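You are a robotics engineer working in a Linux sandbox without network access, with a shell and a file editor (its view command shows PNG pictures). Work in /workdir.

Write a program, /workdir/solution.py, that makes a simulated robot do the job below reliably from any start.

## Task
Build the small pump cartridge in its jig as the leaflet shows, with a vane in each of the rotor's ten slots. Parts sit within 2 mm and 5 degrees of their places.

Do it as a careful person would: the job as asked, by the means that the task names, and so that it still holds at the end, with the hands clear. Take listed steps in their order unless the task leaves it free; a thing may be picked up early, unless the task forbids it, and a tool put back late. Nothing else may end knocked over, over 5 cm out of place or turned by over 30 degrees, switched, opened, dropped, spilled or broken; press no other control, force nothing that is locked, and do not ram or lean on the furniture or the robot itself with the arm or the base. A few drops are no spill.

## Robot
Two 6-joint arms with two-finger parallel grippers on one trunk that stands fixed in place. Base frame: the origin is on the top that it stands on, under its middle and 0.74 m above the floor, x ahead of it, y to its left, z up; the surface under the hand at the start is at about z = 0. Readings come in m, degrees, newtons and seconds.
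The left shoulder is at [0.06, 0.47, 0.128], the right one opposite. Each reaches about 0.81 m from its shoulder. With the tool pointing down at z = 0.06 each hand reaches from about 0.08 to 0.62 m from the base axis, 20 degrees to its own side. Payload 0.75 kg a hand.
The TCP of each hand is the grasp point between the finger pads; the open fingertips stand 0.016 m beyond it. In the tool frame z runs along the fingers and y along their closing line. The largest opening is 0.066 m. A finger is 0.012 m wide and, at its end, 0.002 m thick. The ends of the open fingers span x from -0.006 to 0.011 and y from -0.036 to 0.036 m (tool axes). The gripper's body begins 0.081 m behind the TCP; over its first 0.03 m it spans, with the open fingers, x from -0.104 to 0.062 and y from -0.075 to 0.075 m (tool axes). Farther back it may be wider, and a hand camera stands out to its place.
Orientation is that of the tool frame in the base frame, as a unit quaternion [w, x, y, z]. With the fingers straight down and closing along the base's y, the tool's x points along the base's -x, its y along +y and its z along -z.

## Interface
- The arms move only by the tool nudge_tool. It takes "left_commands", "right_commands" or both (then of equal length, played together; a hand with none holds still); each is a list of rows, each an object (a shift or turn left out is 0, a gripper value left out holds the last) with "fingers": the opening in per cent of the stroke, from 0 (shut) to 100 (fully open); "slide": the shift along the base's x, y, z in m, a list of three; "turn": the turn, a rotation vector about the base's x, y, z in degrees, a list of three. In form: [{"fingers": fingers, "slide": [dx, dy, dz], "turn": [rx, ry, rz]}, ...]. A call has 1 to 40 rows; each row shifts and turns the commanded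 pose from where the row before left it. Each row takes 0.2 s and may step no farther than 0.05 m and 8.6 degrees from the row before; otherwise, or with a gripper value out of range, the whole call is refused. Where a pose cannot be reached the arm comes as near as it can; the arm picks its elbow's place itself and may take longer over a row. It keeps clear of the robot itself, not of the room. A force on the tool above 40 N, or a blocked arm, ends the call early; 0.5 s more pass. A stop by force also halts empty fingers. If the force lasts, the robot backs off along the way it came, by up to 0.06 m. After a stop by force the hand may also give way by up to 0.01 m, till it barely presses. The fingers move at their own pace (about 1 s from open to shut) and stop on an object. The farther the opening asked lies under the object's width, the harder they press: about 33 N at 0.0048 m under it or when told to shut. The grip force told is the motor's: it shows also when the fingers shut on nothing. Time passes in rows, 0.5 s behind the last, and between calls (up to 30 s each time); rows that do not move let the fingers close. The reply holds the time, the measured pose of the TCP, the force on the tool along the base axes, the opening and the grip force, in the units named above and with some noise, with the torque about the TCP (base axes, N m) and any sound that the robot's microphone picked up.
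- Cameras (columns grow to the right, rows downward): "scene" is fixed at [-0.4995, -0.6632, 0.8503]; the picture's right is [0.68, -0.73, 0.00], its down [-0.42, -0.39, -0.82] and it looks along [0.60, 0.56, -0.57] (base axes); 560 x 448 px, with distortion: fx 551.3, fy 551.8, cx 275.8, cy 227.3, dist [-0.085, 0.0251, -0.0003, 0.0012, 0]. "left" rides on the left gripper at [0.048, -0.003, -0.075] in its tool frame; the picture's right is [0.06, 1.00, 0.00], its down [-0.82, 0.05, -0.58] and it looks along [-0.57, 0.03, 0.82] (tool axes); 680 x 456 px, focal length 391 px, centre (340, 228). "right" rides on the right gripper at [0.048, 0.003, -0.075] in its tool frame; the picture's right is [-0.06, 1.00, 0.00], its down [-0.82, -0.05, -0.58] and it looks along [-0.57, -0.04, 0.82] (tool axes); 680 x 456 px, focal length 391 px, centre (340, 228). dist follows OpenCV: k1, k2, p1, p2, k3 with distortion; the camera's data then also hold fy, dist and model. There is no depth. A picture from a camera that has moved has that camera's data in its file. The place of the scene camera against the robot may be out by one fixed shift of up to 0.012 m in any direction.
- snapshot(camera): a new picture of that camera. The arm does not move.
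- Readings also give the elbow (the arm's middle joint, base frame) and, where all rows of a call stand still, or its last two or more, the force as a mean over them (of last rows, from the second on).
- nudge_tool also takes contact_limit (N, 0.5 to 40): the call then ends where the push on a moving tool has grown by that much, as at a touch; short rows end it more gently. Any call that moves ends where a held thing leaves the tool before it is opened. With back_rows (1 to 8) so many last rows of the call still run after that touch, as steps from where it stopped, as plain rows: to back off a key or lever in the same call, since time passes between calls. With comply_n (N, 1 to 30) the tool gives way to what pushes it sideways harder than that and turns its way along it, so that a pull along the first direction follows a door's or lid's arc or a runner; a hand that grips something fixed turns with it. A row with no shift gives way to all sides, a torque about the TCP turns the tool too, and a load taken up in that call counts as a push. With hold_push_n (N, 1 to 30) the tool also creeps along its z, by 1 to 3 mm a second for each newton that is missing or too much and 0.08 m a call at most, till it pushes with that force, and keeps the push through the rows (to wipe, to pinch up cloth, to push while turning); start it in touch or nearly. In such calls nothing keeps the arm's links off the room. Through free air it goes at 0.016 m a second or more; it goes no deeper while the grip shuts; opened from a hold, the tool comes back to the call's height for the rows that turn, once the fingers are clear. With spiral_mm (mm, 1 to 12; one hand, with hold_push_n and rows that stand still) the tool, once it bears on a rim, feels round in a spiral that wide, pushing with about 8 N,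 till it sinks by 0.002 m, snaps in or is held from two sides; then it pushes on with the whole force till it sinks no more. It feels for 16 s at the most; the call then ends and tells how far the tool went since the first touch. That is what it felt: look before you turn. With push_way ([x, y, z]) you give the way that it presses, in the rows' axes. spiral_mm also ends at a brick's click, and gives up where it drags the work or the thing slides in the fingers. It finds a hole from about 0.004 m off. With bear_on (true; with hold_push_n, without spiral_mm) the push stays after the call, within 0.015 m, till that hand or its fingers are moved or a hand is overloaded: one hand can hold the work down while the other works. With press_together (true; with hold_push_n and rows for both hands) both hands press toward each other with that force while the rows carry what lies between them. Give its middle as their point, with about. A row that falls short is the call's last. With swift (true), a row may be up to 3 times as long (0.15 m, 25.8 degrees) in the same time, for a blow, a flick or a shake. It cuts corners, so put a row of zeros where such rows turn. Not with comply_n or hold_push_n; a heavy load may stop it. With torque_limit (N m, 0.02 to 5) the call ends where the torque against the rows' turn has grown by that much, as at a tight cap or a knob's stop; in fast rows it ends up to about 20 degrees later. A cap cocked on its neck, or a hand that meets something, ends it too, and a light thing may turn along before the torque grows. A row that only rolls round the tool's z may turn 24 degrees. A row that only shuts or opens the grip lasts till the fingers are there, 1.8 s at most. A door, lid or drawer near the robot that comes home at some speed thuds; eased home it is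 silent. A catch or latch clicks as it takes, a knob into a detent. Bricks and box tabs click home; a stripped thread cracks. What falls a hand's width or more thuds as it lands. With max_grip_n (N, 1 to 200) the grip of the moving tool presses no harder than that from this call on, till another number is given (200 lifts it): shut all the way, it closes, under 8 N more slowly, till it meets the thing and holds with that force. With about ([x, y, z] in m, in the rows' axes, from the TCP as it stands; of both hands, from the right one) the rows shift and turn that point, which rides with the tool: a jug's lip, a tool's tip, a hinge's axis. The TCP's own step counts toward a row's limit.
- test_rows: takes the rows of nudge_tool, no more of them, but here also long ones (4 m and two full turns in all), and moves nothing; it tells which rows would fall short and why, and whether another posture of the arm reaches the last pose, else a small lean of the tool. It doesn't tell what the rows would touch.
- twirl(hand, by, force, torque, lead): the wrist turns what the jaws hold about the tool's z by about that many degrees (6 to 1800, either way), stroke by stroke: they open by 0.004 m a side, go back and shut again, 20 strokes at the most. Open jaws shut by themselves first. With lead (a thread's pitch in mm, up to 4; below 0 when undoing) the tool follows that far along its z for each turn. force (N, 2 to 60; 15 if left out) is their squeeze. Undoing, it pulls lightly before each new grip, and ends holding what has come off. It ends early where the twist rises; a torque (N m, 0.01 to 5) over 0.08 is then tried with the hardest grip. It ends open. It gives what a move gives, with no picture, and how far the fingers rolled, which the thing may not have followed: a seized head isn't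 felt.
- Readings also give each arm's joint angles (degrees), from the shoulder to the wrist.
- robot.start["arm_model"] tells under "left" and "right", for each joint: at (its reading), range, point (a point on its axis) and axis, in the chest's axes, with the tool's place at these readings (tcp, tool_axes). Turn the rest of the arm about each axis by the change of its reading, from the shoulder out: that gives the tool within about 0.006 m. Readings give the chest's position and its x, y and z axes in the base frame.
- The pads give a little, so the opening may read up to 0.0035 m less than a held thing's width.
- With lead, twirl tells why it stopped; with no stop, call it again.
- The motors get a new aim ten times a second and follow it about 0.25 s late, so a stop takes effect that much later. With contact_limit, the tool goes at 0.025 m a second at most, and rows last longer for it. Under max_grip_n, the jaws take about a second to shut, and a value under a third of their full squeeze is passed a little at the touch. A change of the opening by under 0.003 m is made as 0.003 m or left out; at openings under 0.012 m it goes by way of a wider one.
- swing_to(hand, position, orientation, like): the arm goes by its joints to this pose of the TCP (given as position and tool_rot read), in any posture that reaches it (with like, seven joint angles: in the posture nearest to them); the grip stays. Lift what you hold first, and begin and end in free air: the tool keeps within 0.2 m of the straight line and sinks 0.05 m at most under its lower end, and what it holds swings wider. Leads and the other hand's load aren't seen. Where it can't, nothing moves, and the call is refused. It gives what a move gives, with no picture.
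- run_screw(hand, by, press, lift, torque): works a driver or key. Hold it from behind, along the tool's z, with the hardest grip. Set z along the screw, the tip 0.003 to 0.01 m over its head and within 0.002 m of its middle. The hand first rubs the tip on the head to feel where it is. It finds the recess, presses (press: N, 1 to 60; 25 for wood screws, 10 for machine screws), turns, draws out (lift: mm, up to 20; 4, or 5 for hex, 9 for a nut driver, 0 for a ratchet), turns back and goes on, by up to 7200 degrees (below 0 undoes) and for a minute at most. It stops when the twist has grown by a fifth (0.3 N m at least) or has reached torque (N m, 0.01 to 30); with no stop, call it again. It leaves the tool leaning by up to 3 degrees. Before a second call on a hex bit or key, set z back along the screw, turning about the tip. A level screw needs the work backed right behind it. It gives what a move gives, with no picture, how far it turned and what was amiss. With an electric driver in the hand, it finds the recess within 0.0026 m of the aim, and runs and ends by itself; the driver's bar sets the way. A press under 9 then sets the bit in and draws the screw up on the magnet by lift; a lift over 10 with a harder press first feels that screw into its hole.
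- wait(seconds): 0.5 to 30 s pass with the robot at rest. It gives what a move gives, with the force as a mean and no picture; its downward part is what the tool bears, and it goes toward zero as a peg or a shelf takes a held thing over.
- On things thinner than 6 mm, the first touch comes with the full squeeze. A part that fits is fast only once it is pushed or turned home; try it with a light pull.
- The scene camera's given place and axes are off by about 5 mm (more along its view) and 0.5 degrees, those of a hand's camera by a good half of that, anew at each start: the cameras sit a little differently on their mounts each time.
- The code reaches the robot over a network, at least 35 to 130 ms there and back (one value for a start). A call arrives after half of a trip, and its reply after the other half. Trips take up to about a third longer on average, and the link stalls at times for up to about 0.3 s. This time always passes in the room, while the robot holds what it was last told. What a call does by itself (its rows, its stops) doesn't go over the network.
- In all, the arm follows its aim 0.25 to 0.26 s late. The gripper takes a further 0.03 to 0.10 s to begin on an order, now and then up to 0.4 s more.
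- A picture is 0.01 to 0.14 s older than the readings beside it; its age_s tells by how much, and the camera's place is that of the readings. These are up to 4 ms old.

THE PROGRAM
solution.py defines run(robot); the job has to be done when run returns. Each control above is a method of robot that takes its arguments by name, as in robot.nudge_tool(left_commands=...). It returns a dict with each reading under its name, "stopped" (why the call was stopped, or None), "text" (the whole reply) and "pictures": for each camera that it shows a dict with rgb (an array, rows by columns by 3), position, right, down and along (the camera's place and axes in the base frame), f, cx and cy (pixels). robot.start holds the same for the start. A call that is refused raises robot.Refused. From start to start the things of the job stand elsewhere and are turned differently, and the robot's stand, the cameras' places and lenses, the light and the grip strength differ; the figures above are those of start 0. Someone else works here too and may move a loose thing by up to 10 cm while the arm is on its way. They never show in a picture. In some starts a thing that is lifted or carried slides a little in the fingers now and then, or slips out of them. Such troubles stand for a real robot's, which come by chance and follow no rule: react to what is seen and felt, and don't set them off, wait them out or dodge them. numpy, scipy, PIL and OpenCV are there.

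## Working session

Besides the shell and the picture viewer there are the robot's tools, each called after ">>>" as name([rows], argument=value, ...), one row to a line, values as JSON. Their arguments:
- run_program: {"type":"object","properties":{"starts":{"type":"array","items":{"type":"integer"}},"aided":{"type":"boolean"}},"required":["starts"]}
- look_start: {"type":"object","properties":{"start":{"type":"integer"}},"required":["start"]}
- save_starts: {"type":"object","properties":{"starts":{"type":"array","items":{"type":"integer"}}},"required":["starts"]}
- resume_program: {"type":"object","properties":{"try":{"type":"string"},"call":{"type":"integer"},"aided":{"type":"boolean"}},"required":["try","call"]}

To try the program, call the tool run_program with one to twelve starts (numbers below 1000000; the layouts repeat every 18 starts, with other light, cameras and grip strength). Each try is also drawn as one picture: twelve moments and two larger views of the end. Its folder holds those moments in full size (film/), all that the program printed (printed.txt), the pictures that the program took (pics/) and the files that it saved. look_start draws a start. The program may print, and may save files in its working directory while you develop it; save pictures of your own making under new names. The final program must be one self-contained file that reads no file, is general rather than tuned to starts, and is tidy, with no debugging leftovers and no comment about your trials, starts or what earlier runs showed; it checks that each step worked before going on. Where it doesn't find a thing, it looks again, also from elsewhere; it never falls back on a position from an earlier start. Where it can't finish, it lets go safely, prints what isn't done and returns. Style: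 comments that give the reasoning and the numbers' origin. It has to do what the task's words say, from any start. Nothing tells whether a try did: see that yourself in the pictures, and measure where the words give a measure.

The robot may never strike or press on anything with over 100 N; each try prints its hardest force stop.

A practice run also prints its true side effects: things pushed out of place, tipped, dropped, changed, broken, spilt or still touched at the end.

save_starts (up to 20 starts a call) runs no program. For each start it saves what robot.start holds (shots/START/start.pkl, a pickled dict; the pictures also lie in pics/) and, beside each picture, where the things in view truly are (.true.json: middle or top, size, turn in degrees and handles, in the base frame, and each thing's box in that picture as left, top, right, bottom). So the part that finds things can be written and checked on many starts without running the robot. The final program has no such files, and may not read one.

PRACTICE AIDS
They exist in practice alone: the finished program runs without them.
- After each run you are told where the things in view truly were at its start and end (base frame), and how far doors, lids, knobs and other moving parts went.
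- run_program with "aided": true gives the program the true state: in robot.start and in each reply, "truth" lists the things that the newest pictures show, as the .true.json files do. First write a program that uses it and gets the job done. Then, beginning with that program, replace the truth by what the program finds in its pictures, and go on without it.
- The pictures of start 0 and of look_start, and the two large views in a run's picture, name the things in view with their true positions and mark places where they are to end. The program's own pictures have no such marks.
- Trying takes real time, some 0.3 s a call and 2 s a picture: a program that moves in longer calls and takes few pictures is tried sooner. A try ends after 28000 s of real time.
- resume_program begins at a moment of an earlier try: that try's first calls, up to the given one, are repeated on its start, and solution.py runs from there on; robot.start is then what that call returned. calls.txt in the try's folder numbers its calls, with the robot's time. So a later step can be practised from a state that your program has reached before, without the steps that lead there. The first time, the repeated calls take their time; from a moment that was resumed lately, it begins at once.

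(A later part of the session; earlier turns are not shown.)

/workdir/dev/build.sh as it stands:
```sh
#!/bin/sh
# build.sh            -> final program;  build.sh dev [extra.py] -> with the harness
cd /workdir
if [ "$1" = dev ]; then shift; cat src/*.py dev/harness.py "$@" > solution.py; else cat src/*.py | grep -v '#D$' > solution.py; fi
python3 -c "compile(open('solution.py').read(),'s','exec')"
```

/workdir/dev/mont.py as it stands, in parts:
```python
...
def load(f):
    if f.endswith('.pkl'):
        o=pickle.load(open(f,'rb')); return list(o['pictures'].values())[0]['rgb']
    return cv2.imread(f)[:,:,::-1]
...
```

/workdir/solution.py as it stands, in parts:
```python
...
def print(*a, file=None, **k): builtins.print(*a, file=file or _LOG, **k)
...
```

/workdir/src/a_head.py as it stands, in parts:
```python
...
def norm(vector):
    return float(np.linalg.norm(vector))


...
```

```bash
cd /workdir; sh dev/build.sh; wc solution.py; grep -n '#D\|print(\|open(\|pickle\|truth\|import ' solution.py; awk 'length>120{print FILENAME": "FNR}' solution.py; python3 -m pyflakes solution.py 2>&1 | head; python3 - <<'E'
import ast,re,collections
src=open('/workdir/solution.py').read()
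t=ast.parse(src)
names=collections.Counter(re.findall(r'[A-Za-z_]\w*',re.sub(r'#.*','',src)))
defs=set()
for n in ast.walk(t):
    if isinstance(n,(ast.FunctionDef,ast.ClassDef)): defs.add(n.name)
    if isinstance(n,ast.Name) and isinstance(n.ctx,ast.Store): defs.add(n.id)
    if isinstance(n,ast.Attribute) and isinstance(n.ctx,ast.Store): defs.add(n.attr)
    if isinstance(n,ast.alias): defs.add(n.asname or n.name)
print([d for d in defs if names[d]<2])
for f in ast.walk(t):
    if isinstance(f,ast.FunctionDef):
        loads={n.id for n in ast.walk(f) if isinstance(n,ast.Name) and isinstance(n.ctx,ast.Load)}
        st={n.id for n in ast.walk(f) if isinstance(n,ast.Name) and isinstance(n.ctx,ast.Store)}|{a.arg for a in f.args.args}
        u=st-loads-{'_','self'}
        if u: print(f.name,u)
E
grep -n -i 'start\b\|trial\|run \|runs\|tried\|earlier\|layout' solution.py | grep '#\|"""' | cut -c1-170
```

```text
  1955  12676 100120 solution.py
5:import copy
6:from collections import namedtuple
7:from contextlib import contextmanager
8:from itertools import product, starmap
10:import cv2
11:import numpy as np
12:from scipy.optimize import least_squares
13:from scipy.spatial.transform import Rotation
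36:        print(f"{subject}: {trouble}.")
1950:        print("The pump cartridge is built.")
1952:        print(f"Not done: {', '.join(name for name, _ in steps)}, as {trouble}.")
python3.13: No module named pyflakes
['run']
135:# the middle of its underside; x runs through the dowel pins (or their holes, or a slot).
342:# How many pixels to each side a fit looks for an edge, round by round; WIDE may start 4 mm off.
942:        """A view of a point from a convenient pose, as unlike the earlier views as may be; or None."""
1424:# slot lies in the arm's own plane, so that the shoulder's and elbow's errors run along the slot.
```

>>> run_program(starts=[201,202,203,204,205,206,207,208,210,211,212,213])

```text
start 201: the program ran to its end; ended at 877 s after 516 calls; force stops 0; side effects: none; picture: runs/053_start201/film.png
truly, at the start (base frame, m): slotted rotor middle [0.201, 0.313, 0.017], turned 138.0 degrees; small cam ring middle [0.319, 0.413, 0.017], turned 97.0 degrees; inlet cover middle [0.349, 0.207, 0.014], turned 50.0 degrees; small vane middle [0.102, 0.045, 0.021], turned 21.0 degrees; small vane middle [0.113, 0.017, 0.021], turned 21.0 degrees; small vane middle [0.124, -0.011, 0.021], turned 21.0 degrees; small vane middle [0.135, -0.039, 0.021], turned 21.0 degrees; small vane middle [0.146, -0.067, 0.021], turned 21.0 degrees; small vane middle [0.138, 0.059, 0.021], turned 21.0 degrees; small vane middle [0.149, 0.031, 0.021], turned 21.0 degrees; small vane middle [0.16, 0.003, 0.021], turned 21.0 degrees; small vane middle [0.17, -0.025, 0.021], turned 21.0 degrees; small vane middle [0.181, -0.053, 0.021], turned 21.0 degrees; vane block middle [0.142, -0.004, 0.008], turned -69.0 degrees; outlet plate middle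 [0.22, 0.15, 0.041], turned -90.0 degrees; leaflet middle [0.544, 0.085, 0.133], turned -93.0 degrees
truly, at the end (base frame, m): small cam ring middle [0.22, 0.15, 0.049], turned 91.0 degrees; inlet cover middle [0.22, 0.15, 0.08], turned 91.0 degrees; outlet plate middle [0.22, 0.15, 0.041], turned -89.0 degrees; box of nitrile gloves middle [0.57, -0.38, 0.033], turned -98.0 degrees; leaflet middle [0.544, 0.085, 0.133], turned -93.0 degrees
The ring: it slipped out of the fingers.
The pump cartridge is built.

start 202: the program ran to its end; ended at 961 s after 552 calls; force stops 0; side effects: none; picture: runs/053_start202/film.png
truly, at the start (base frame, m): slotted rotor middle [0.412, -0.072, 0.017], turned -142.0 degrees; small cam ring middle [0.237, 0.174, 0.017], turned 100.0 degrees; inlet cover middle [0.396, 0.193, 0.014], turned -159.0 degrees; small vane middle [0.153, -0.16, 0.021], turned 28.0 degrees; small vane middle [0.167, -0.186, 0.021], turned 28.0 degrees; small vane middle [0.181, -0.213, 0.021], turned 28.0 degrees; small vane middle [0.187, -0.142, 0.021], turned 28.0 degrees; small vane middle [0.201, -0.168, 0.021], turned 28.0 degrees; small vane middle [0.215, -0.195, 0.021], turned 28.0 degrees; lid middle [0.62, 0.56, 0.153], turned -80.0 degrees; penetrating oil can middle [0.62, 0.56, 0.081], turned -80.0 degrees; vane block middle [0.198, -0.204, 0.008], turned -62.0 degrees
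truly, at the end (base frame, m): small cam ring middle [0.27, 0.0, 0.049], turned -90.0 degrees; inlet cover middle [0.27, 0.0, 0.08], turned 90.0 degrees; vane block middle [0.2, -0.203, 0.008], turned -62.0 degrees; lid middle [0.62, 0.56, 0.153], turned -80.0 degrees; box of nitrile gloves middle [0.62, -0.53, 0.033], turned -98.0 degrees; penetrating oil can middle [0.62, 0.56, 0.081], turned -80.0 degrees; outlet plate middle [0.27, 0.0, 0.041], turned -90.0 degrees
The pump cartridge is built.

start 203: the program ran to its end; ended at 921 s after 533 calls; force stops 0; side effects: none; picture: runs/053_start203/film.png
truly, at the start (base frame, m): slotted rotor middle [0.04, 0.198, 0.017], turned -147.0 degrees; small cam ring middle [0.302, 0.461, 0.017], turned -63.0 degrees; inlet cover middle [0.293, 0.291, 0.014], turned 155.0 degrees; small vane middle [0.205, -0.033, 0.021], turned 23.0 degrees; small vane middle [0.216, -0.06, 0.021], turned 23.0 degrees; small vane middle [0.228, -0.088, 0.021], turned 23.0 degrees; small vane middle [0.24, -0.116, 0.021], turned 23.0 degrees; small vane middle [0.251, -0.143, 0.021], turned 23.0 degrees; small vane middle [0.24, -0.018, 0.021], turned 23.0 degrees; small vane middle [0.251, -0.045, 0.021], turned 23.0 degrees; small vane middle [0.263, -0.073, 0.021], turned 23.0 degrees; small vane middle [0.275, -0.101, 0.021], turned 23.0 degrees; small vane middle [0.286, -0.128, 0.021], turned 23.0 degrees; outlet plate middle [0.27, 0.15, 0.041], turned -90.0 degrees; vane block middle [0.245, -0.08, 0.008], turned -67.0 degrees; leaflet middle [0.535, 0.079, 0.133], turned -71.0 degrees
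truly, at the end (base frame, m): small cam ring middle [0.27, 0.15, 0.049], turned -90.0 degrees; inlet cover middle [0.27, 0.15, 0.08], turned 90.0 degrees; outlet plate middle [0.27, 0.15, 0.041], turned -90.0 degrees; vane block middle [0.244, -0.081, 0.008], turned -67.0 degrees; box of nitrile gloves middle [0.62, -0.38, 0.033], turned -98.0 degrees; leaflet middle [0.535, 0.079, 0.133], turned -71.0 degrees
The pump cartridge is built.

start 204: the program ran to its end; ended at 897 s after 549 calls; force stops 0; side effects: none; picture: runs/053_start204/film.png
truly, at the start (base frame, m): slotted rotor middle [0.291, 0.164, 0.017], turned -179.0 degrees; small cam ring middle [0.256, 0.321, 0.017], turned -69.0 degrees; inlet cover middle [0.421, 0.179, 0.014], turned 174.0 degrees; small vane middle [0.171, -0.055, 0.021], turned -38.0 degrees; small vane middle [0.152, -0.078, 0.021], turned -38.0 degrees; small vane middle [0.134, -0.102, 0.021], turned -38.0 degrees; small vane middle [0.115, -0.125, 0.021], turned -38.0 degrees; small vane middle [0.096, -0.149, 0.021], turned -38.0 degrees; small vane middle [0.201, -0.078, 0.021], turned -38.0 degrees; small vane middle [0.182, -0.102, 0.021], turned -38.0 degrees; small vane middle [0.163, -0.125, 0.021], turned -38.0 degrees; small vane middle [0.145, -0.149, 0.021], turned -38.0 degrees; small vane middle [0.126, -0.172, 0.021], turned -38.0 degrees; outlet plate middle [0.27, 0.05, 0.041], turned -90.0 degrees; leaflet middle [0.604, -0.055, 0.133], turned -91.0 degrees; vane block middle [0.148, -0.113, 0.008], turned -128.0 degrees
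truly, at the end (base frame, m): small cam ring middle [0.27, 0.05, 0.049], turned -90.0 degrees; inlet cover middle [0.27, 0.05, 0.08], turned 90.0 degrees; vane block middle [0.152, -0.109, 0.008], turned -129.0 degrees; outlet plate middle [0.27, 0.05, 0.041], turned -90.0 degrees; box of nitrile gloves middle [0.62, -0.48, 0.033], turned -98.0 degrees; lid middle [0.62, 0.61, 0.153], turned -80.0 degrees
The pump cartridge is built.

start 205: the program ran to its end; ended at 918 s after 553 calls; force stops 0; side effects: none; picture: runs/053_start205/film.png
truly, at the start (base frame, m): slotted rotor middle [0.146, 0.233, 0.017], turned 161.0 degrees; small cam ring middle [0.365, 0.338, 0.017], turned 65.0 degrees; inlet cover middle [0.388, 0.067, 0.014], turned 162.0 degrees; small vane middle [0.147, 0.102, 0.021], turned -25.0 degrees; small vane middle [0.135, 0.075, 0.021], turned -25.0 degrees; small vane middle [0.122, 0.047, 0.021], turned -25.0 degrees; small vane middle [0.11, 0.02, 0.021], turned -25.0 degrees; small vane middle [0.097, -0.007, 0.021], turned -25.0 degrees; small vane middle [0.182, 0.086, 0.021], turned -25.0 degrees; small vane middle [0.17, 0.059, 0.021], turned -25.0 degrees; small vane middle [0.157, 0.032, 0.021], turned -25.0 degrees; small vane middle [0.144, 0.004, 0.021], turned -25.0 degrees; small vane middle [0.132, -0.023, 0.021], turned -25.0 degrees; box of nitrile gloves middle [0.62, -0.38, 0.033], turned -98.0 degrees; outlet plate middle [0.27, 0.15, 0.041], turned -90.0 degrees
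truly, at the end (base frame, m): small cam ring middle [0.27, 0.15, 0.049], turned 91.0 degrees; inlet cover middle [0.27, 0.15, 0.08], turned -89.0 degrees; outlet plate middle [0.27, 0.15, 0.041], turned -89.0 degrees; leaflet middle [0.56, 0.144, 0.133], turned -90.0 degrees; box of nitrile gloves middle [0.62, -0.38, 0.033], turned -98.0 degrees; vane block middle [0.139, 0.037, 0.008], turned -115.0 degrees
The pump cartridge is built.

start 206: the program ran to its end; ended at 1009 s after 586 calls; force stops 0; side effects: none; picture: runs/053_start206/film.png
truly, at the start (base frame, m): slotted rotor middle [0.301, 0.16, 0.017], turned -8.0 degrees; small cam ring middle [0.135, 0.329, 0.017], turned -84.0 degrees; inlet cover middle [0.41, 0.244, 0.014], turned -157.0 degrees; small vane middle [0.175, -0.076, 0.021], turned -32.0 degrees; small vane middle [0.159, -0.102, 0.021], turned -32.0 degrees; small vane middle [0.144, -0.127, 0.021], turned -32.0 degrees; small vane middle [0.128, -0.153, 0.021], turned -32.0 degrees; small vane middle [0.112, -0.178, 0.021], turned -32.0 degrees; small vane middle [0.207, -0.096, 0.021], turned -32.0 degrees; small vane middle [0.192, -0.121, 0.021], turned -32.0 degrees; small vane middle [0.176, -0.147, 0.021], turned -32.0 degrees; small vane middle [0.16, -0.173, 0.021], turned -32.0 degrees; small vane middle [0.145, -0.198, 0.021], turned -32.0 degrees; outlet plate middle [0.27, 0.05, 0.041], turned -90.0 degrees; leaflet middle [0.534, -0.099, 0.133], turned -103.0 degrees; box of nitrile gloves middle [0.62, -0.48, 0.033], turned -98.0 degrees
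truly, at the end (base frame, m): small cam ring middle [0.27, 0.05, 0.049], turned 90.0 degrees; inlet cover middle [0.27, 0.05, 0.08], turned 90.0 degrees; vane block middle [0.16, -0.137, 0.008], turned -121.0 degrees; outlet plate middle [0.27, 0.05, 0.041], turned -90.0 degrees; box of nitrile gloves middle [0.62, -0.48, 0.033], turned -98.0 degrees; leaflet middle [0.534, -0.099, 0.133], turned -103.0 degrees; lid middle [0.62, 0.61, 0.153], turned -80.0 degrees
The ring: the fingers do not get down beside it.
The pump cartridge is built.

start 207: the program ran to its end; ended at 1055 s after 612 calls; force stops 0; side effects: none; picture: runs/053_start207/film.png
truly, at the start (base frame, m): slotted rotor middle [0.401, 0.178, 0.017], turned 77.0 degrees; small cam ring middle [0.341, 0.398, 0.017], turned -104.0 degrees; inlet cover middle [0.102, 0.22, 0.014], turned -139.0 degrees; small vane middle [0.217, -0.042, 0.021], turned 21.0 degrees; small vane middle [0.228, -0.07, 0.021], turned 21.0 degrees; small vane middle [0.239, -0.098, 0.021], turned 21.0 degrees; small vane middle [0.25, -0.126, 0.021], turned 21.0 degrees; small vane middle [0.261, -0.154, 0.021], turned 21.0 degrees; small vane middle [0.252, -0.028, 0.021], turned 21.0 degrees; small vane middle [0.263, -0.056, 0.021], turned 21.0 degrees; small vane middle [0.274, -0.084, 0.021], turned 21.0 degrees; small vane middle [0.285, -0.112, 0.021], turned 21.0 degrees; small vane middle [0.296, -0.14, 0.021], turned 21.0 degrees; outlet plate middle [0.27, 0.15, 0.041], turned -90.0 degrees; vane block middle [0.257, -0.091, 0.008], turned -69.0 degrees; leaflet middle [0.599, 0.046, 0.133], turned -88.0 degrees
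truly, at the end (base frame, m): small cam ring middle [0.27, 0.15, 0.049], turned -89.0 degrees; inlet cover middle [0.27, 0.15, 0.08], turned -90.0 degrees; outlet plate middle [0.27, 0.15, 0.041], turned -89.0 degrees; vane block middle [0.258, -0.089, 0.008], turned -68.0 degrees; box of nitrile gloves middle [0.62, -0.38, 0.033], turned -98.0 degrees
The rotor: it slipped out of the fingers.
The pump cartridge is built.

start 208: the program ran to its end; ended at 1231 s after 673 calls; force stops 0; side effects: none; picture: runs/053_start208/film.png
truly, at the start (base frame, m): slotted rotor middle [0.317, -0.075, 0.017], turned -81.0 degrees; small cam ring middle [0.065, 0.143, 0.017], turned -80.0 degrees; inlet cover middle [0.348, 0.115, 0.014], turned 25.0 degrees; lid middle [0.57, 0.51, 0.153], turned -80.0 degrees; penetrating oil can middle [0.57, 0.51, 0.081], turned -80.0 degrees; leaflet middle [0.515, -0.229, 0.133], turned -85.0 degrees; box of nitrile gloves middle [0.57, -0.58, 0.033], turned -98.0 degrees; vane block middle [0.108, -0.229, 0.008], turned -110.0 degrees
truly, at the end (base frame, m): small cam ring middle [0.22, -0.05, 0.049], turned 91.0 degrees; inlet cover middle [0.22, -0.05, 0.08], turned -89.0 degrees; vane block middle [0.107, -0.233, 0.008], turned -110.0 degrees; lid middle [0.57, 0.51, 0.153], turned -80.0 degrees; leaflet middle [0.515, -0.229, 0.133], turned -85.0 degrees; penetrating oil can middle [0.57, 0.51, 0.081], turned -80.0 degrees; outlet plate middle [0.22, -0.05, 0.041], turned -89.0 degrees; box of nitrile gloves middle [0.57, -0.58, 0.033], turned -98.0 degrees
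The cover: the fingers shut to 0.0 mm instead of 36.6 mm.
The pump cartridge is built.

start 210: the program ran to its end; ended at 1025 s after 601 calls; force stops 0; side effects: none; picture: runs/053_start210/film.png
truly, at the start (base frame, m): slotted rotor middle [0.263, 0.272, 0.017], turned 156.0 degrees; small cam ring middle [0.093, 0.148, 0.017], turned 167.0 degrees; inlet cover middle [0.387, 0.082, 0.014], turned -99.0 degrees; small vane middle [0.257, -0.024, 0.021], turned -31.0 degrees; small vane middle [0.241, -0.05, 0.021], turned -31.0 degrees; small vane middle [0.226, -0.076, 0.021], turned -31.0 degrees; small vane middle [0.21, -0.101, 0.021], turned -31.0 degrees; small vane middle [0.194, -0.127, 0.021], turned -31.0 degrees; small vane middle [0.289, -0.044, 0.021], turned -31.0 degrees; small vane middle [0.274, -0.07, 0.021], turned -31.0 degrees; small vane middle [0.258, -0.095, 0.021], turned -31.0 degrees; small vane middle [0.242, -0.121, 0.021], turned -31.0 degrees; small vane middle [0.227, -0.147, 0.021], turned -31.0 degrees; vane block middle [0.242, -0.086, 0.008], turned -121.0 degrees; outlet plate middle [0.27, 0.15, 0.041], turned -90.0 degrees; leaflet middle [0.584, 0.142, 0.133], turned -84.0 degrees
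truly, at the end (base frame, m): small cam ring middle [0.27, 0.149, 0.049], turned 91.0 degrees; inlet cover middle [0.27, 0.15, 0.08], turned -89.0 degrees; outlet plate middle [0.27, 0.15, 0.041], turned -89.0 degrees; vane block middle [0.243, -0.084, 0.008], turned -122.0 degrees; box of nitrile gloves middle [0.62, -0.38, 0.033], turned -98.0 degrees; leaflet middle [0.584, 0.142, 0.133], turned -84.0 degrees
The pump cartridge is built.

start 211: the program ran to its end; ended at 966 s after 546 calls; force stops 0; side effects: none; picture: runs/053_start211/film.png
truly, at the start (base frame, m): slotted rotor middle [0.091, 0.081, 0.017], turned -116.0 degrees; small cam ring middle [0.251, 0.24, 0.017], turned 156.0 degrees; inlet cover middle [0.457, 0.316, 0.014], turned -124.0 degrees; small vane middle [0.242, -0.114, 0.021], turned -1.0 degrees; small vane middle [0.242, -0.144, 0.021], turned -1.0 degrees; small vane middle [0.241, -0.174, 0.021], turned -1.0 degrees; small vane middle [0.241, -0.204, 0.021], turned -1.0 degrees; small vane middle [0.24, -0.234, 0.021], turned -1.0 degrees; small vane middle [0.28, -0.115, 0.021], turned -1.0 degrees; small vane middle [0.28, -0.145, 0.021], turned -1.0 degrees; small vane middle [0.279, -0.175, 0.021], turned -1.0 degrees; small vane middle [0.279, -0.205, 0.021], turned -1.0 degrees; small vane middle [0.278, -0.235, 0.021], turned -1.0 degrees; outlet plate middle [0.27, 0.05, 0.041], turned -90.0 degrees; leaflet middle [0.496, -0.128, 0.133], turned -97.0 degrees; vane block middle [0.26, -0.174, 0.008], turned -91.0 degrees
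truly, at the end (base frame, m): small cam ring middle [0.27, 0.05, 0.049], turned 90.0 degrees; inlet cover middle [0.27, 0.05, 0.08], turned 90.0 degrees; vane block middle [0.261, -0.176, 0.008], turned -91.0 degrees; leaflet middle [0.496, -0.128, 0.133], turned -97.0 degrees; outlet plate middle [0.27, 0.05, 0.041], turned -90.0 degrees; box of nitrile gloves middle [0.62, -0.48, 0.033], turned -98.0 degrees; lid middle [0.62, 0.61, 0.153], turned -80.0 degrees
The pump cartridge is built.

start 212: the program ran to its end; ended at 940 s after 548 calls; force stops 0; side effects: none; picture: runs/053_start212/film.png
truly, at the start (base frame, m): slotted rotor middle [0.348, 0.165, 0.017], turned -52.0 degrees; small cam ring middle [0.33, 0.306, 0.017], turned -48.0 degrees; inlet cover middle [0.05, 0.153, 0.014], turned 161.0 degrees; small vane middle [0.229, -0.053, 0.021], turned -15.0 degrees; small vane middle [0.221, -0.082, 0.021], turned -15.0 degrees; small vane middle [0.213, -0.111, 0.021], turned -15.0 degrees; small vane middle [0.205, -0.14, 0.021], turned -15.0 degrees; small vane middle [0.197, -0.169, 0.021], turned -15.0 degrees; small vane middle [0.265, -0.063, 0.021], turned -15.0 degrees; small vane middle [0.258, -0.091, 0.021], turned -15.0 degrees; small vane middle [0.25, -0.12, 0.021], turned -15.0 degrees; small vane middle [0.242, -0.149, 0.021], turned -15.0 degrees; small vane middle [0.234, -0.178, 0.021], turned -15.0 degrees; outlet plate middle [0.22, 0.1, 0.041], turned -90.0 degrees; leaflet middle [0.554, 0.048, 0.133], turned -91.0 degrees; vane block middle [0.231, -0.116, 0.008], turned -105.0 degrees
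truly, at the end (base frame, m): small cam ring middle [0.22, 0.1, 0.049], turned -88.0 degrees; inlet cover middle [0.22, 0.1, 0.08], turned -88.0 degrees; vane block middle [0.232, -0.118, 0.008], turned -105.0 degrees; outlet plate middle [0.22, 0.1, 0.041], turned -88.0 degrees; box of nitrile gloves middle [0.57, -0.43, 0.033], turned -98.0 degrees; lid middle [0.57, 0.66, 0.153], turned -80.0 degrees
The pump cartridge is built.

start 213: the program ran to its end; ended at 1020 s after 569 calls; force stops 0; side effects: none; picture: runs/053_start213/film.png
truly, at the start (base frame, m): slotted rotor middle [0.128, 0.049, 0.017], turned 19.0 degrees; small cam ring middle [0.226, 0.189, 0.017], turned 147.0 degrees; inlet cover middle [0.414, 0.302, 0.014], turned -167.0 degrees; small vane middle [0.315, -0.076, 0.021], turned 19.0 degrees; small vane middle [0.325, -0.104, 0.021], turned 19.0 degrees; small vane middle [0.335, -0.133, 0.021], turned 19.0 degrees; small vane middle [0.345, -0.161, 0.021], turned 19.0 degrees; small vane middle [0.355, -0.189, 0.021], turned 19.0 degrees; small vane middle [0.351, -0.063, 0.021], turned 19.0 degrees; small vane middle [0.361, -0.092, 0.021], turned 19.0 degrees; small vane middle [0.371, -0.12, 0.021], turned 19.0 degrees; small vane middle [0.381, -0.148, 0.021], turned 19.0 degrees; small vane middle [0.391, -0.177, 0.021], turned 19.0 degrees; outlet plate middle [0.27, 0.05, 0.041], turned -90.0 degrees; leaflet middle [0.548, -0.064, 0.133], turned -91.0 degrees; vane block middle [0.353, -0.126, 0.008], turned -71.0 degrees
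truly, at the end (base frame, m): small cam ring middle [0.27, 0.05, 0.049], turned 91.0 degrees; inlet cover middle [0.27, 0.05, 0.08], turned 91.0 degrees; vane block middle [0.354, -0.127, 0.008], turned -70.0 degrees; outlet plate middle [0.27, 0.05, 0.041], turned -89.0 degrees; box of nitrile gloves middle [0.62, -0.48, 0.033], turned -98.0 degrees
The pump cartridge is built.
```

```bash
cd /workdir; cp solution.py old/solution_053.py; ls runs/053_start201 runs/053_start201/film; ls runs/053_start201/pics | tail -8; ls runs/053_start201/pics | wc -l; tail -5 runs/053_start201/calls.txt | cut -c1-200; cat runs/053_start201/pics/$(ls runs/053_start201/pics | grep json | tail -1) | head -40
```

```text
runs/053_start201:
calls.txt
film
film.png
pics
printed.txt
solution.py

runs/053_start201/film:
00_0s.png
01_43s.png
02_71s.png
03_109s.png
04_155s.png
05_194s.png
06_287s.png
07_364s.png
08_501s.png
09_698s.png
10_780s.png
11_877s.png
549_left.json
549_left.png
553_left.json
553_left.png
560_left.json
560_left.png
564_left.json
564_left.png
158
512 867.1 s snapshot
513 868.0 s nudge_tool
514 875.4 s nudge_tool
515 876.1 s nudge_tool
516 877.1 s nudge_tool
{"position": [0.26, 0.1825, 0.2215], "right": [0.5442, -0.8386, -0.023], "down": [-0.7559, -0.502, 0.4202], "along": [-0.3639, -0.2113, -0.9072], "f": 390.9, "cx": 340.0, "cy": 228.0, "age_s": 0.115}
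```

View /workdir/runs/053_start208/film.png

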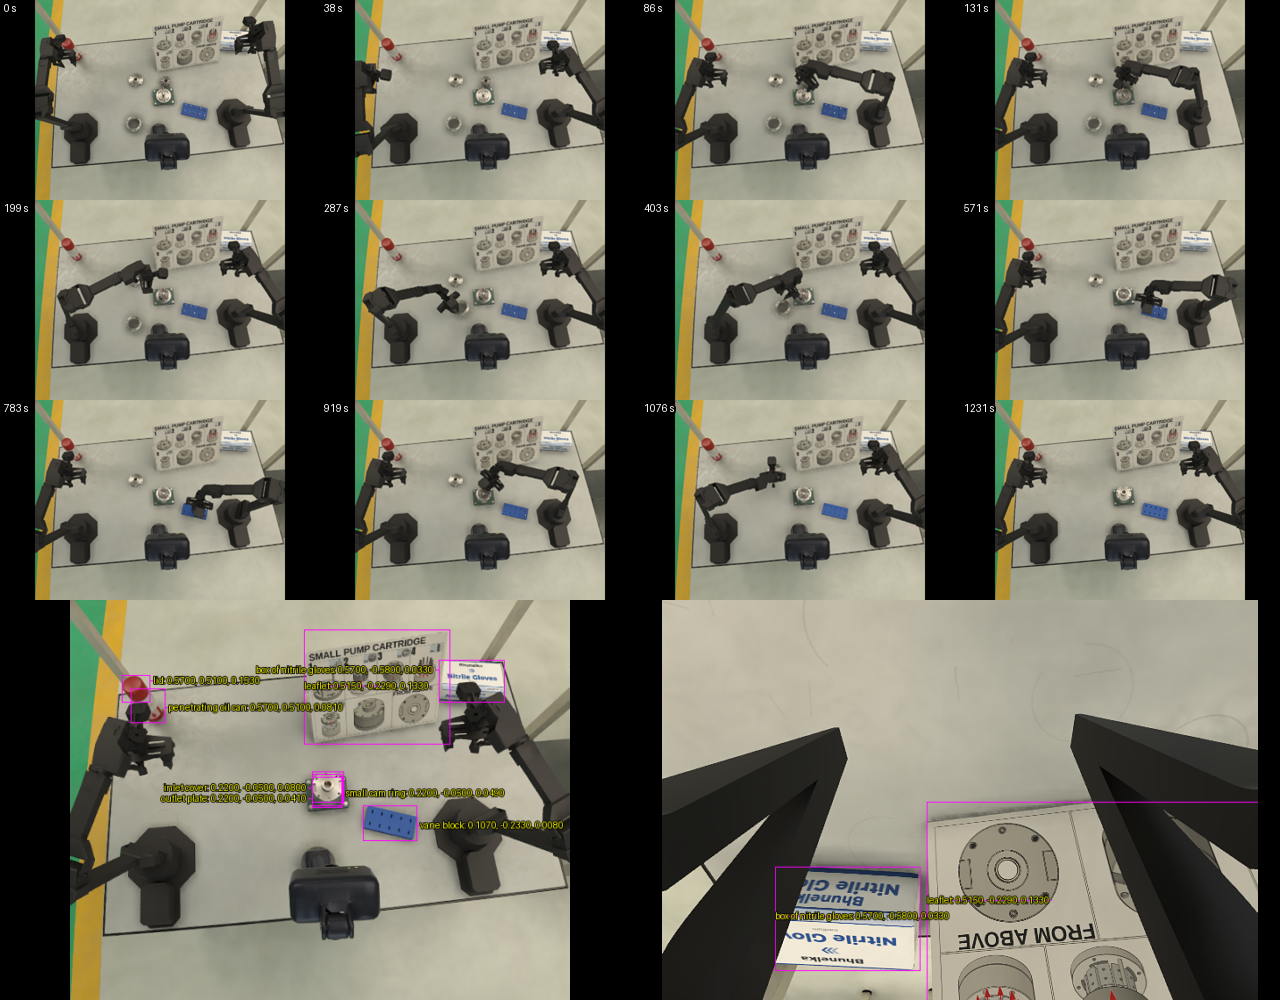

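```bash
cd /workdir; ls pics | head -80 | tr '\n' ' '; cat > dev/t40.py <<'E'
# for each try: the last picture that shows the open stack with vanes (from above, before the cover)
import sys,glob,json,re,cv2,numpy as np
run=sys.argv[1]
tiles=[]
for d in sorted(glob.glob(f'/workdir/runs/{run}_start*')):
    js=sorted(glob.glob(d+'/pics/*.json'))
    info=[(j,json.load(open(j))) for j in js if 'scene' not in j]
    # jig place: where the last views look at z=66
    def hit(c,z):
        p=np.array(c['position']);a=np.array(c['along'])-0.2*np.array(c['down']);return p+a*(z-p[2])/a[2]
    jig=hit(info[-1][1],0.032)
    best=None
    for j,c in info:
        h=hit(c,0.066);dist=np.linalg.norm(h-c['position'])
        if np.linalg.norm((h-jig)[:2])<0.035 and 0.135<dist<0.172: 
            im=cv2.imread(j[:-4]+'png')
            crop=im[150-130:150+130,340-130:340+130]
            tiles.append((d,j,crop))
out=[]
for d in sorted({t[0] for t in tiles}):
    ts=[t for t in tiles if t[0]==d]
    print(d[-8:],[t[1].split('/')[-1][:-5] for t in ts][-6:])
E
python3 dev/t40.py 053
```

```text
m1.png m2.png scenes0.png scenes1.png start201 ['496_left', '521_left', '525_left', '549_left', '560_left', '564_left']
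start202 ['516_right', '534_right', '553_right', '556_right', '559_right', '587_left']
start203 ['380_right', '457_right', '529_right', '535_right', '562_left', '577_left']
start204 ['507_right', '526_right', '544_right', '547_right', '551_right', '594_left']
start205 ['503_right', '506_right', '550_right', '553_right', '556_right', '601_left']
start206 ['543_right', '580_right', '583_right', '588_right', '615_left', '637_left']
start207 ['584_right', '608_right', '611_right', '614_right', '642_left', '662_left']
start208 ['596_right', '611_right', '614_right', '617_right', '670_left', '702_left']
start210 ['578_right', '601_right', '604_right', '607_right', '635_left', '650_left']
start211 ['506_right', '525_right', '540_right', '544_right', '576_left', '595_left']
start212 ['476_right', '493_right', '508_right', '528_right', '547_right', '550_right']
start213 ['525_right', '544_right', '547_right', '551_right', '600_left', '603_left']
```

```bash
cd /workdir; cat > dev/t40.py <<'E'
# for each try: the last picture of the open stack with vanes (from above, before the cover)
import sys,glob,json,re,cv2,numpy as np
run=sys.argv[1]
tiles=[]
def hit(c,z):
    p=np.array(c['position']);a=np.array(c['along'])-0.2*np.array(c['down']);return p+a*(z-p[2])/a[2]
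for d in sorted(glob.glob(f'/workdir/runs/{run}_start*')):
    js=sorted(glob.glob(d+'/pics/*.json'),key=lambda j:int(j.split('/')[-1].split('_')[0]))
    info=[(j,json.load(open(j))) for j in js if 'scene' not in j]
    jig=hit(info[-1][1],0.032)
    ok=[]
    for k,(j,c) in enumerate(info):
        h=hit(c,0.066);dist=np.linalg.norm(h-c['position'])
        ok.append(np.linalg.norm((h-jig)[:2])<0.03 and 0.135<dist<0.195)
    # the last two such views in a row: the count of the slots
    ks=[k for k in range(1,len(ok)-5) if ok[k] and ok[k-1] and int(info[k][0].split('/')[-1].split('_')[0])-int(info[k-1][0].split('/')[-1].split('_')[0])<=4 and np.linalg.norm((hit(info[k+1][1],0.03)-jig)[:2])>0.0 and not ok[k+1]]
    ks=[k for k in ks if np.linalg.norm(hit(info[k][1],0.066)-info[k][1]['position'])<0.175 or ok[k-2]]
    k=ks[-1-(d[-3:] in sys.argv[2:])]
    im=cv2.imread(info[k][0][:-4]+'png')
    crop=cv2.resize(im[20:290,205:475],(360,360),interpolation=cv2.INTER_CUBIC)
    cv2.putText(crop,d[-3:]+' '+info[k][0].split('/')[-1][:-5],(4,16),0,0.55,(0,0,255),2)
    tiles.append(crop)
while len(tiles)%4: tiles.append(0*tiles[0])
cv2.imwrite('/workdir/pics/m1.png',np.vstack([np.hstack(tiles[i:i+4]) for i in range(0,len(tiles),4)]))
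E
python3 dev/t40.py 053
```

```text
(no output)
```

View /workdir/pics/m1.png

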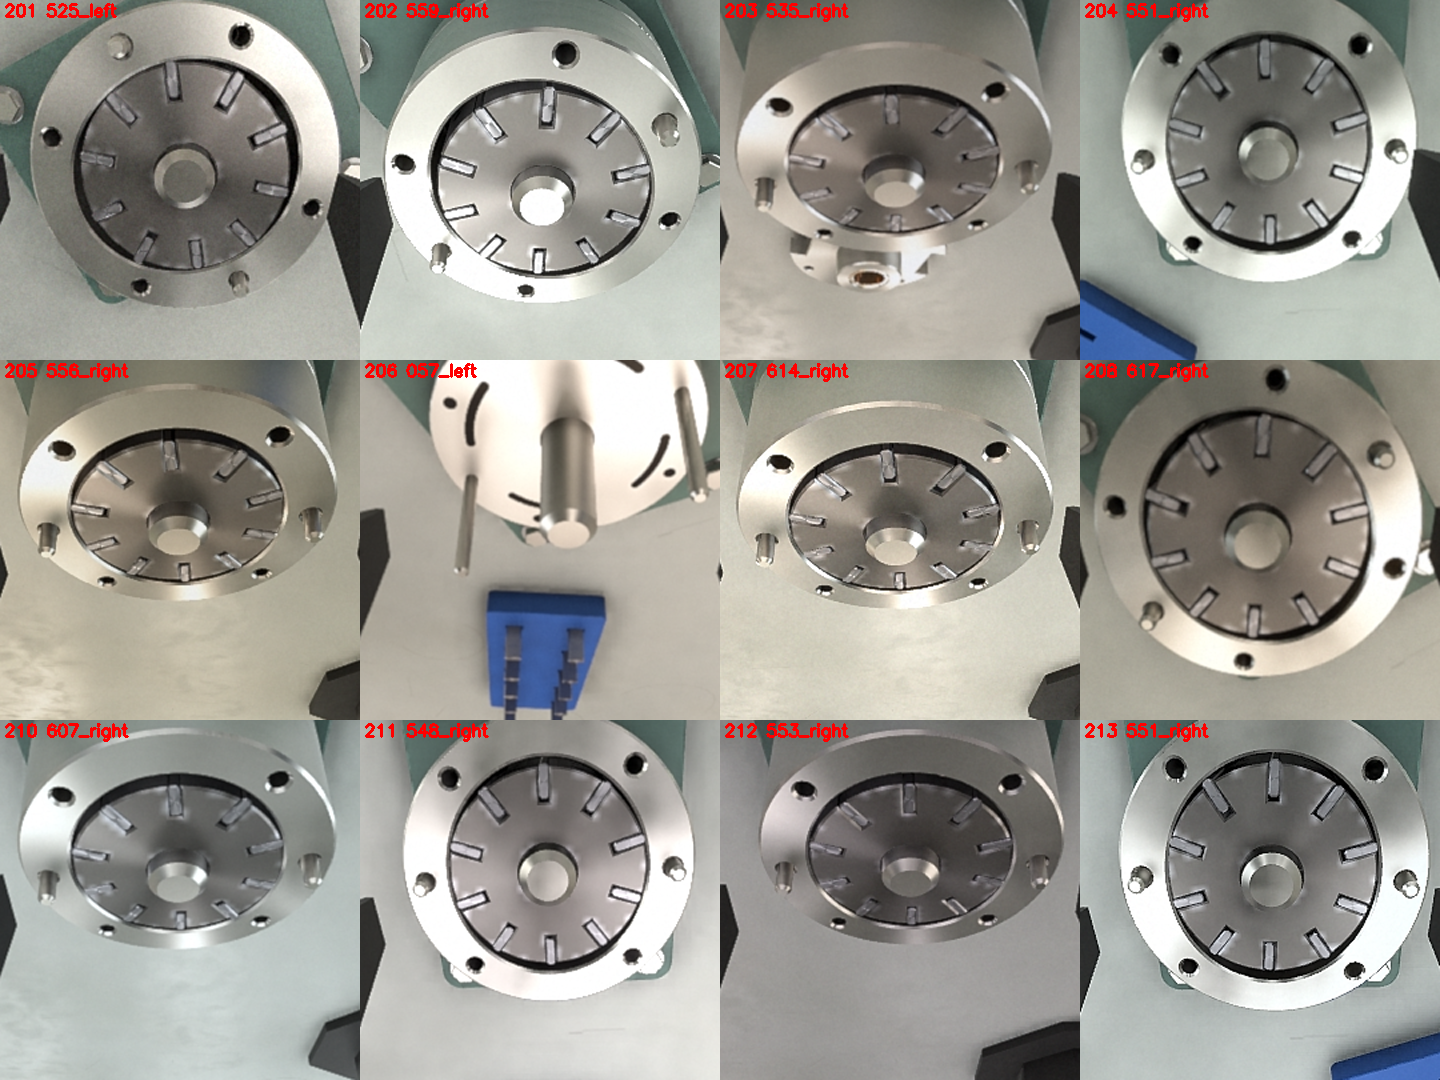

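```bash
cd /workdir; ls runs/053_start208/pics | grep png | tail -22 | tr '\n' ' '; python3 - <<'E'
import cv2,glob,numpy as np
fs=['/workdir/runs/053_start206/pics/583_right.png','/workdir/runs/053_start206/pics/588_right.png']
l=sorted(glob.glob('/workdir/runs/053_start208/pics/*.png'))
fs+=[f for f in l if 617<int(f.split('/')[-1][:3])<670][:10]
t=[]
for f in fs:
    im=cv2.resize(cv2.imread(f),(476,319),interpolation=cv2.INTER_AREA);cv2.putText(im,f.split('/')[-3][-3:]+' '+f.split('/')[-1],(4,16),0,0.55,(0,0,255),2);t.append(im)
while len(t)%3:t.append(0*t[0])
cv2.imwrite('/workdir/pics/m1.png',np.vstack([np.hstack(t[i:i+3]) for i in range(0,len(t),3)]))
E
```

```text
551_right.png 565_right.png 580_right.png 584_right.png 596_right.png 605_right.png 611_right.png 614_right.png 617_right.png 624_left.png 627_left.png 644_left.png 647_left.png 651_left.png 660_left.png 665_left.png 670_left.png 692_left.png 699_left.png 702_left.png 705_left.png 725_left.png 
```

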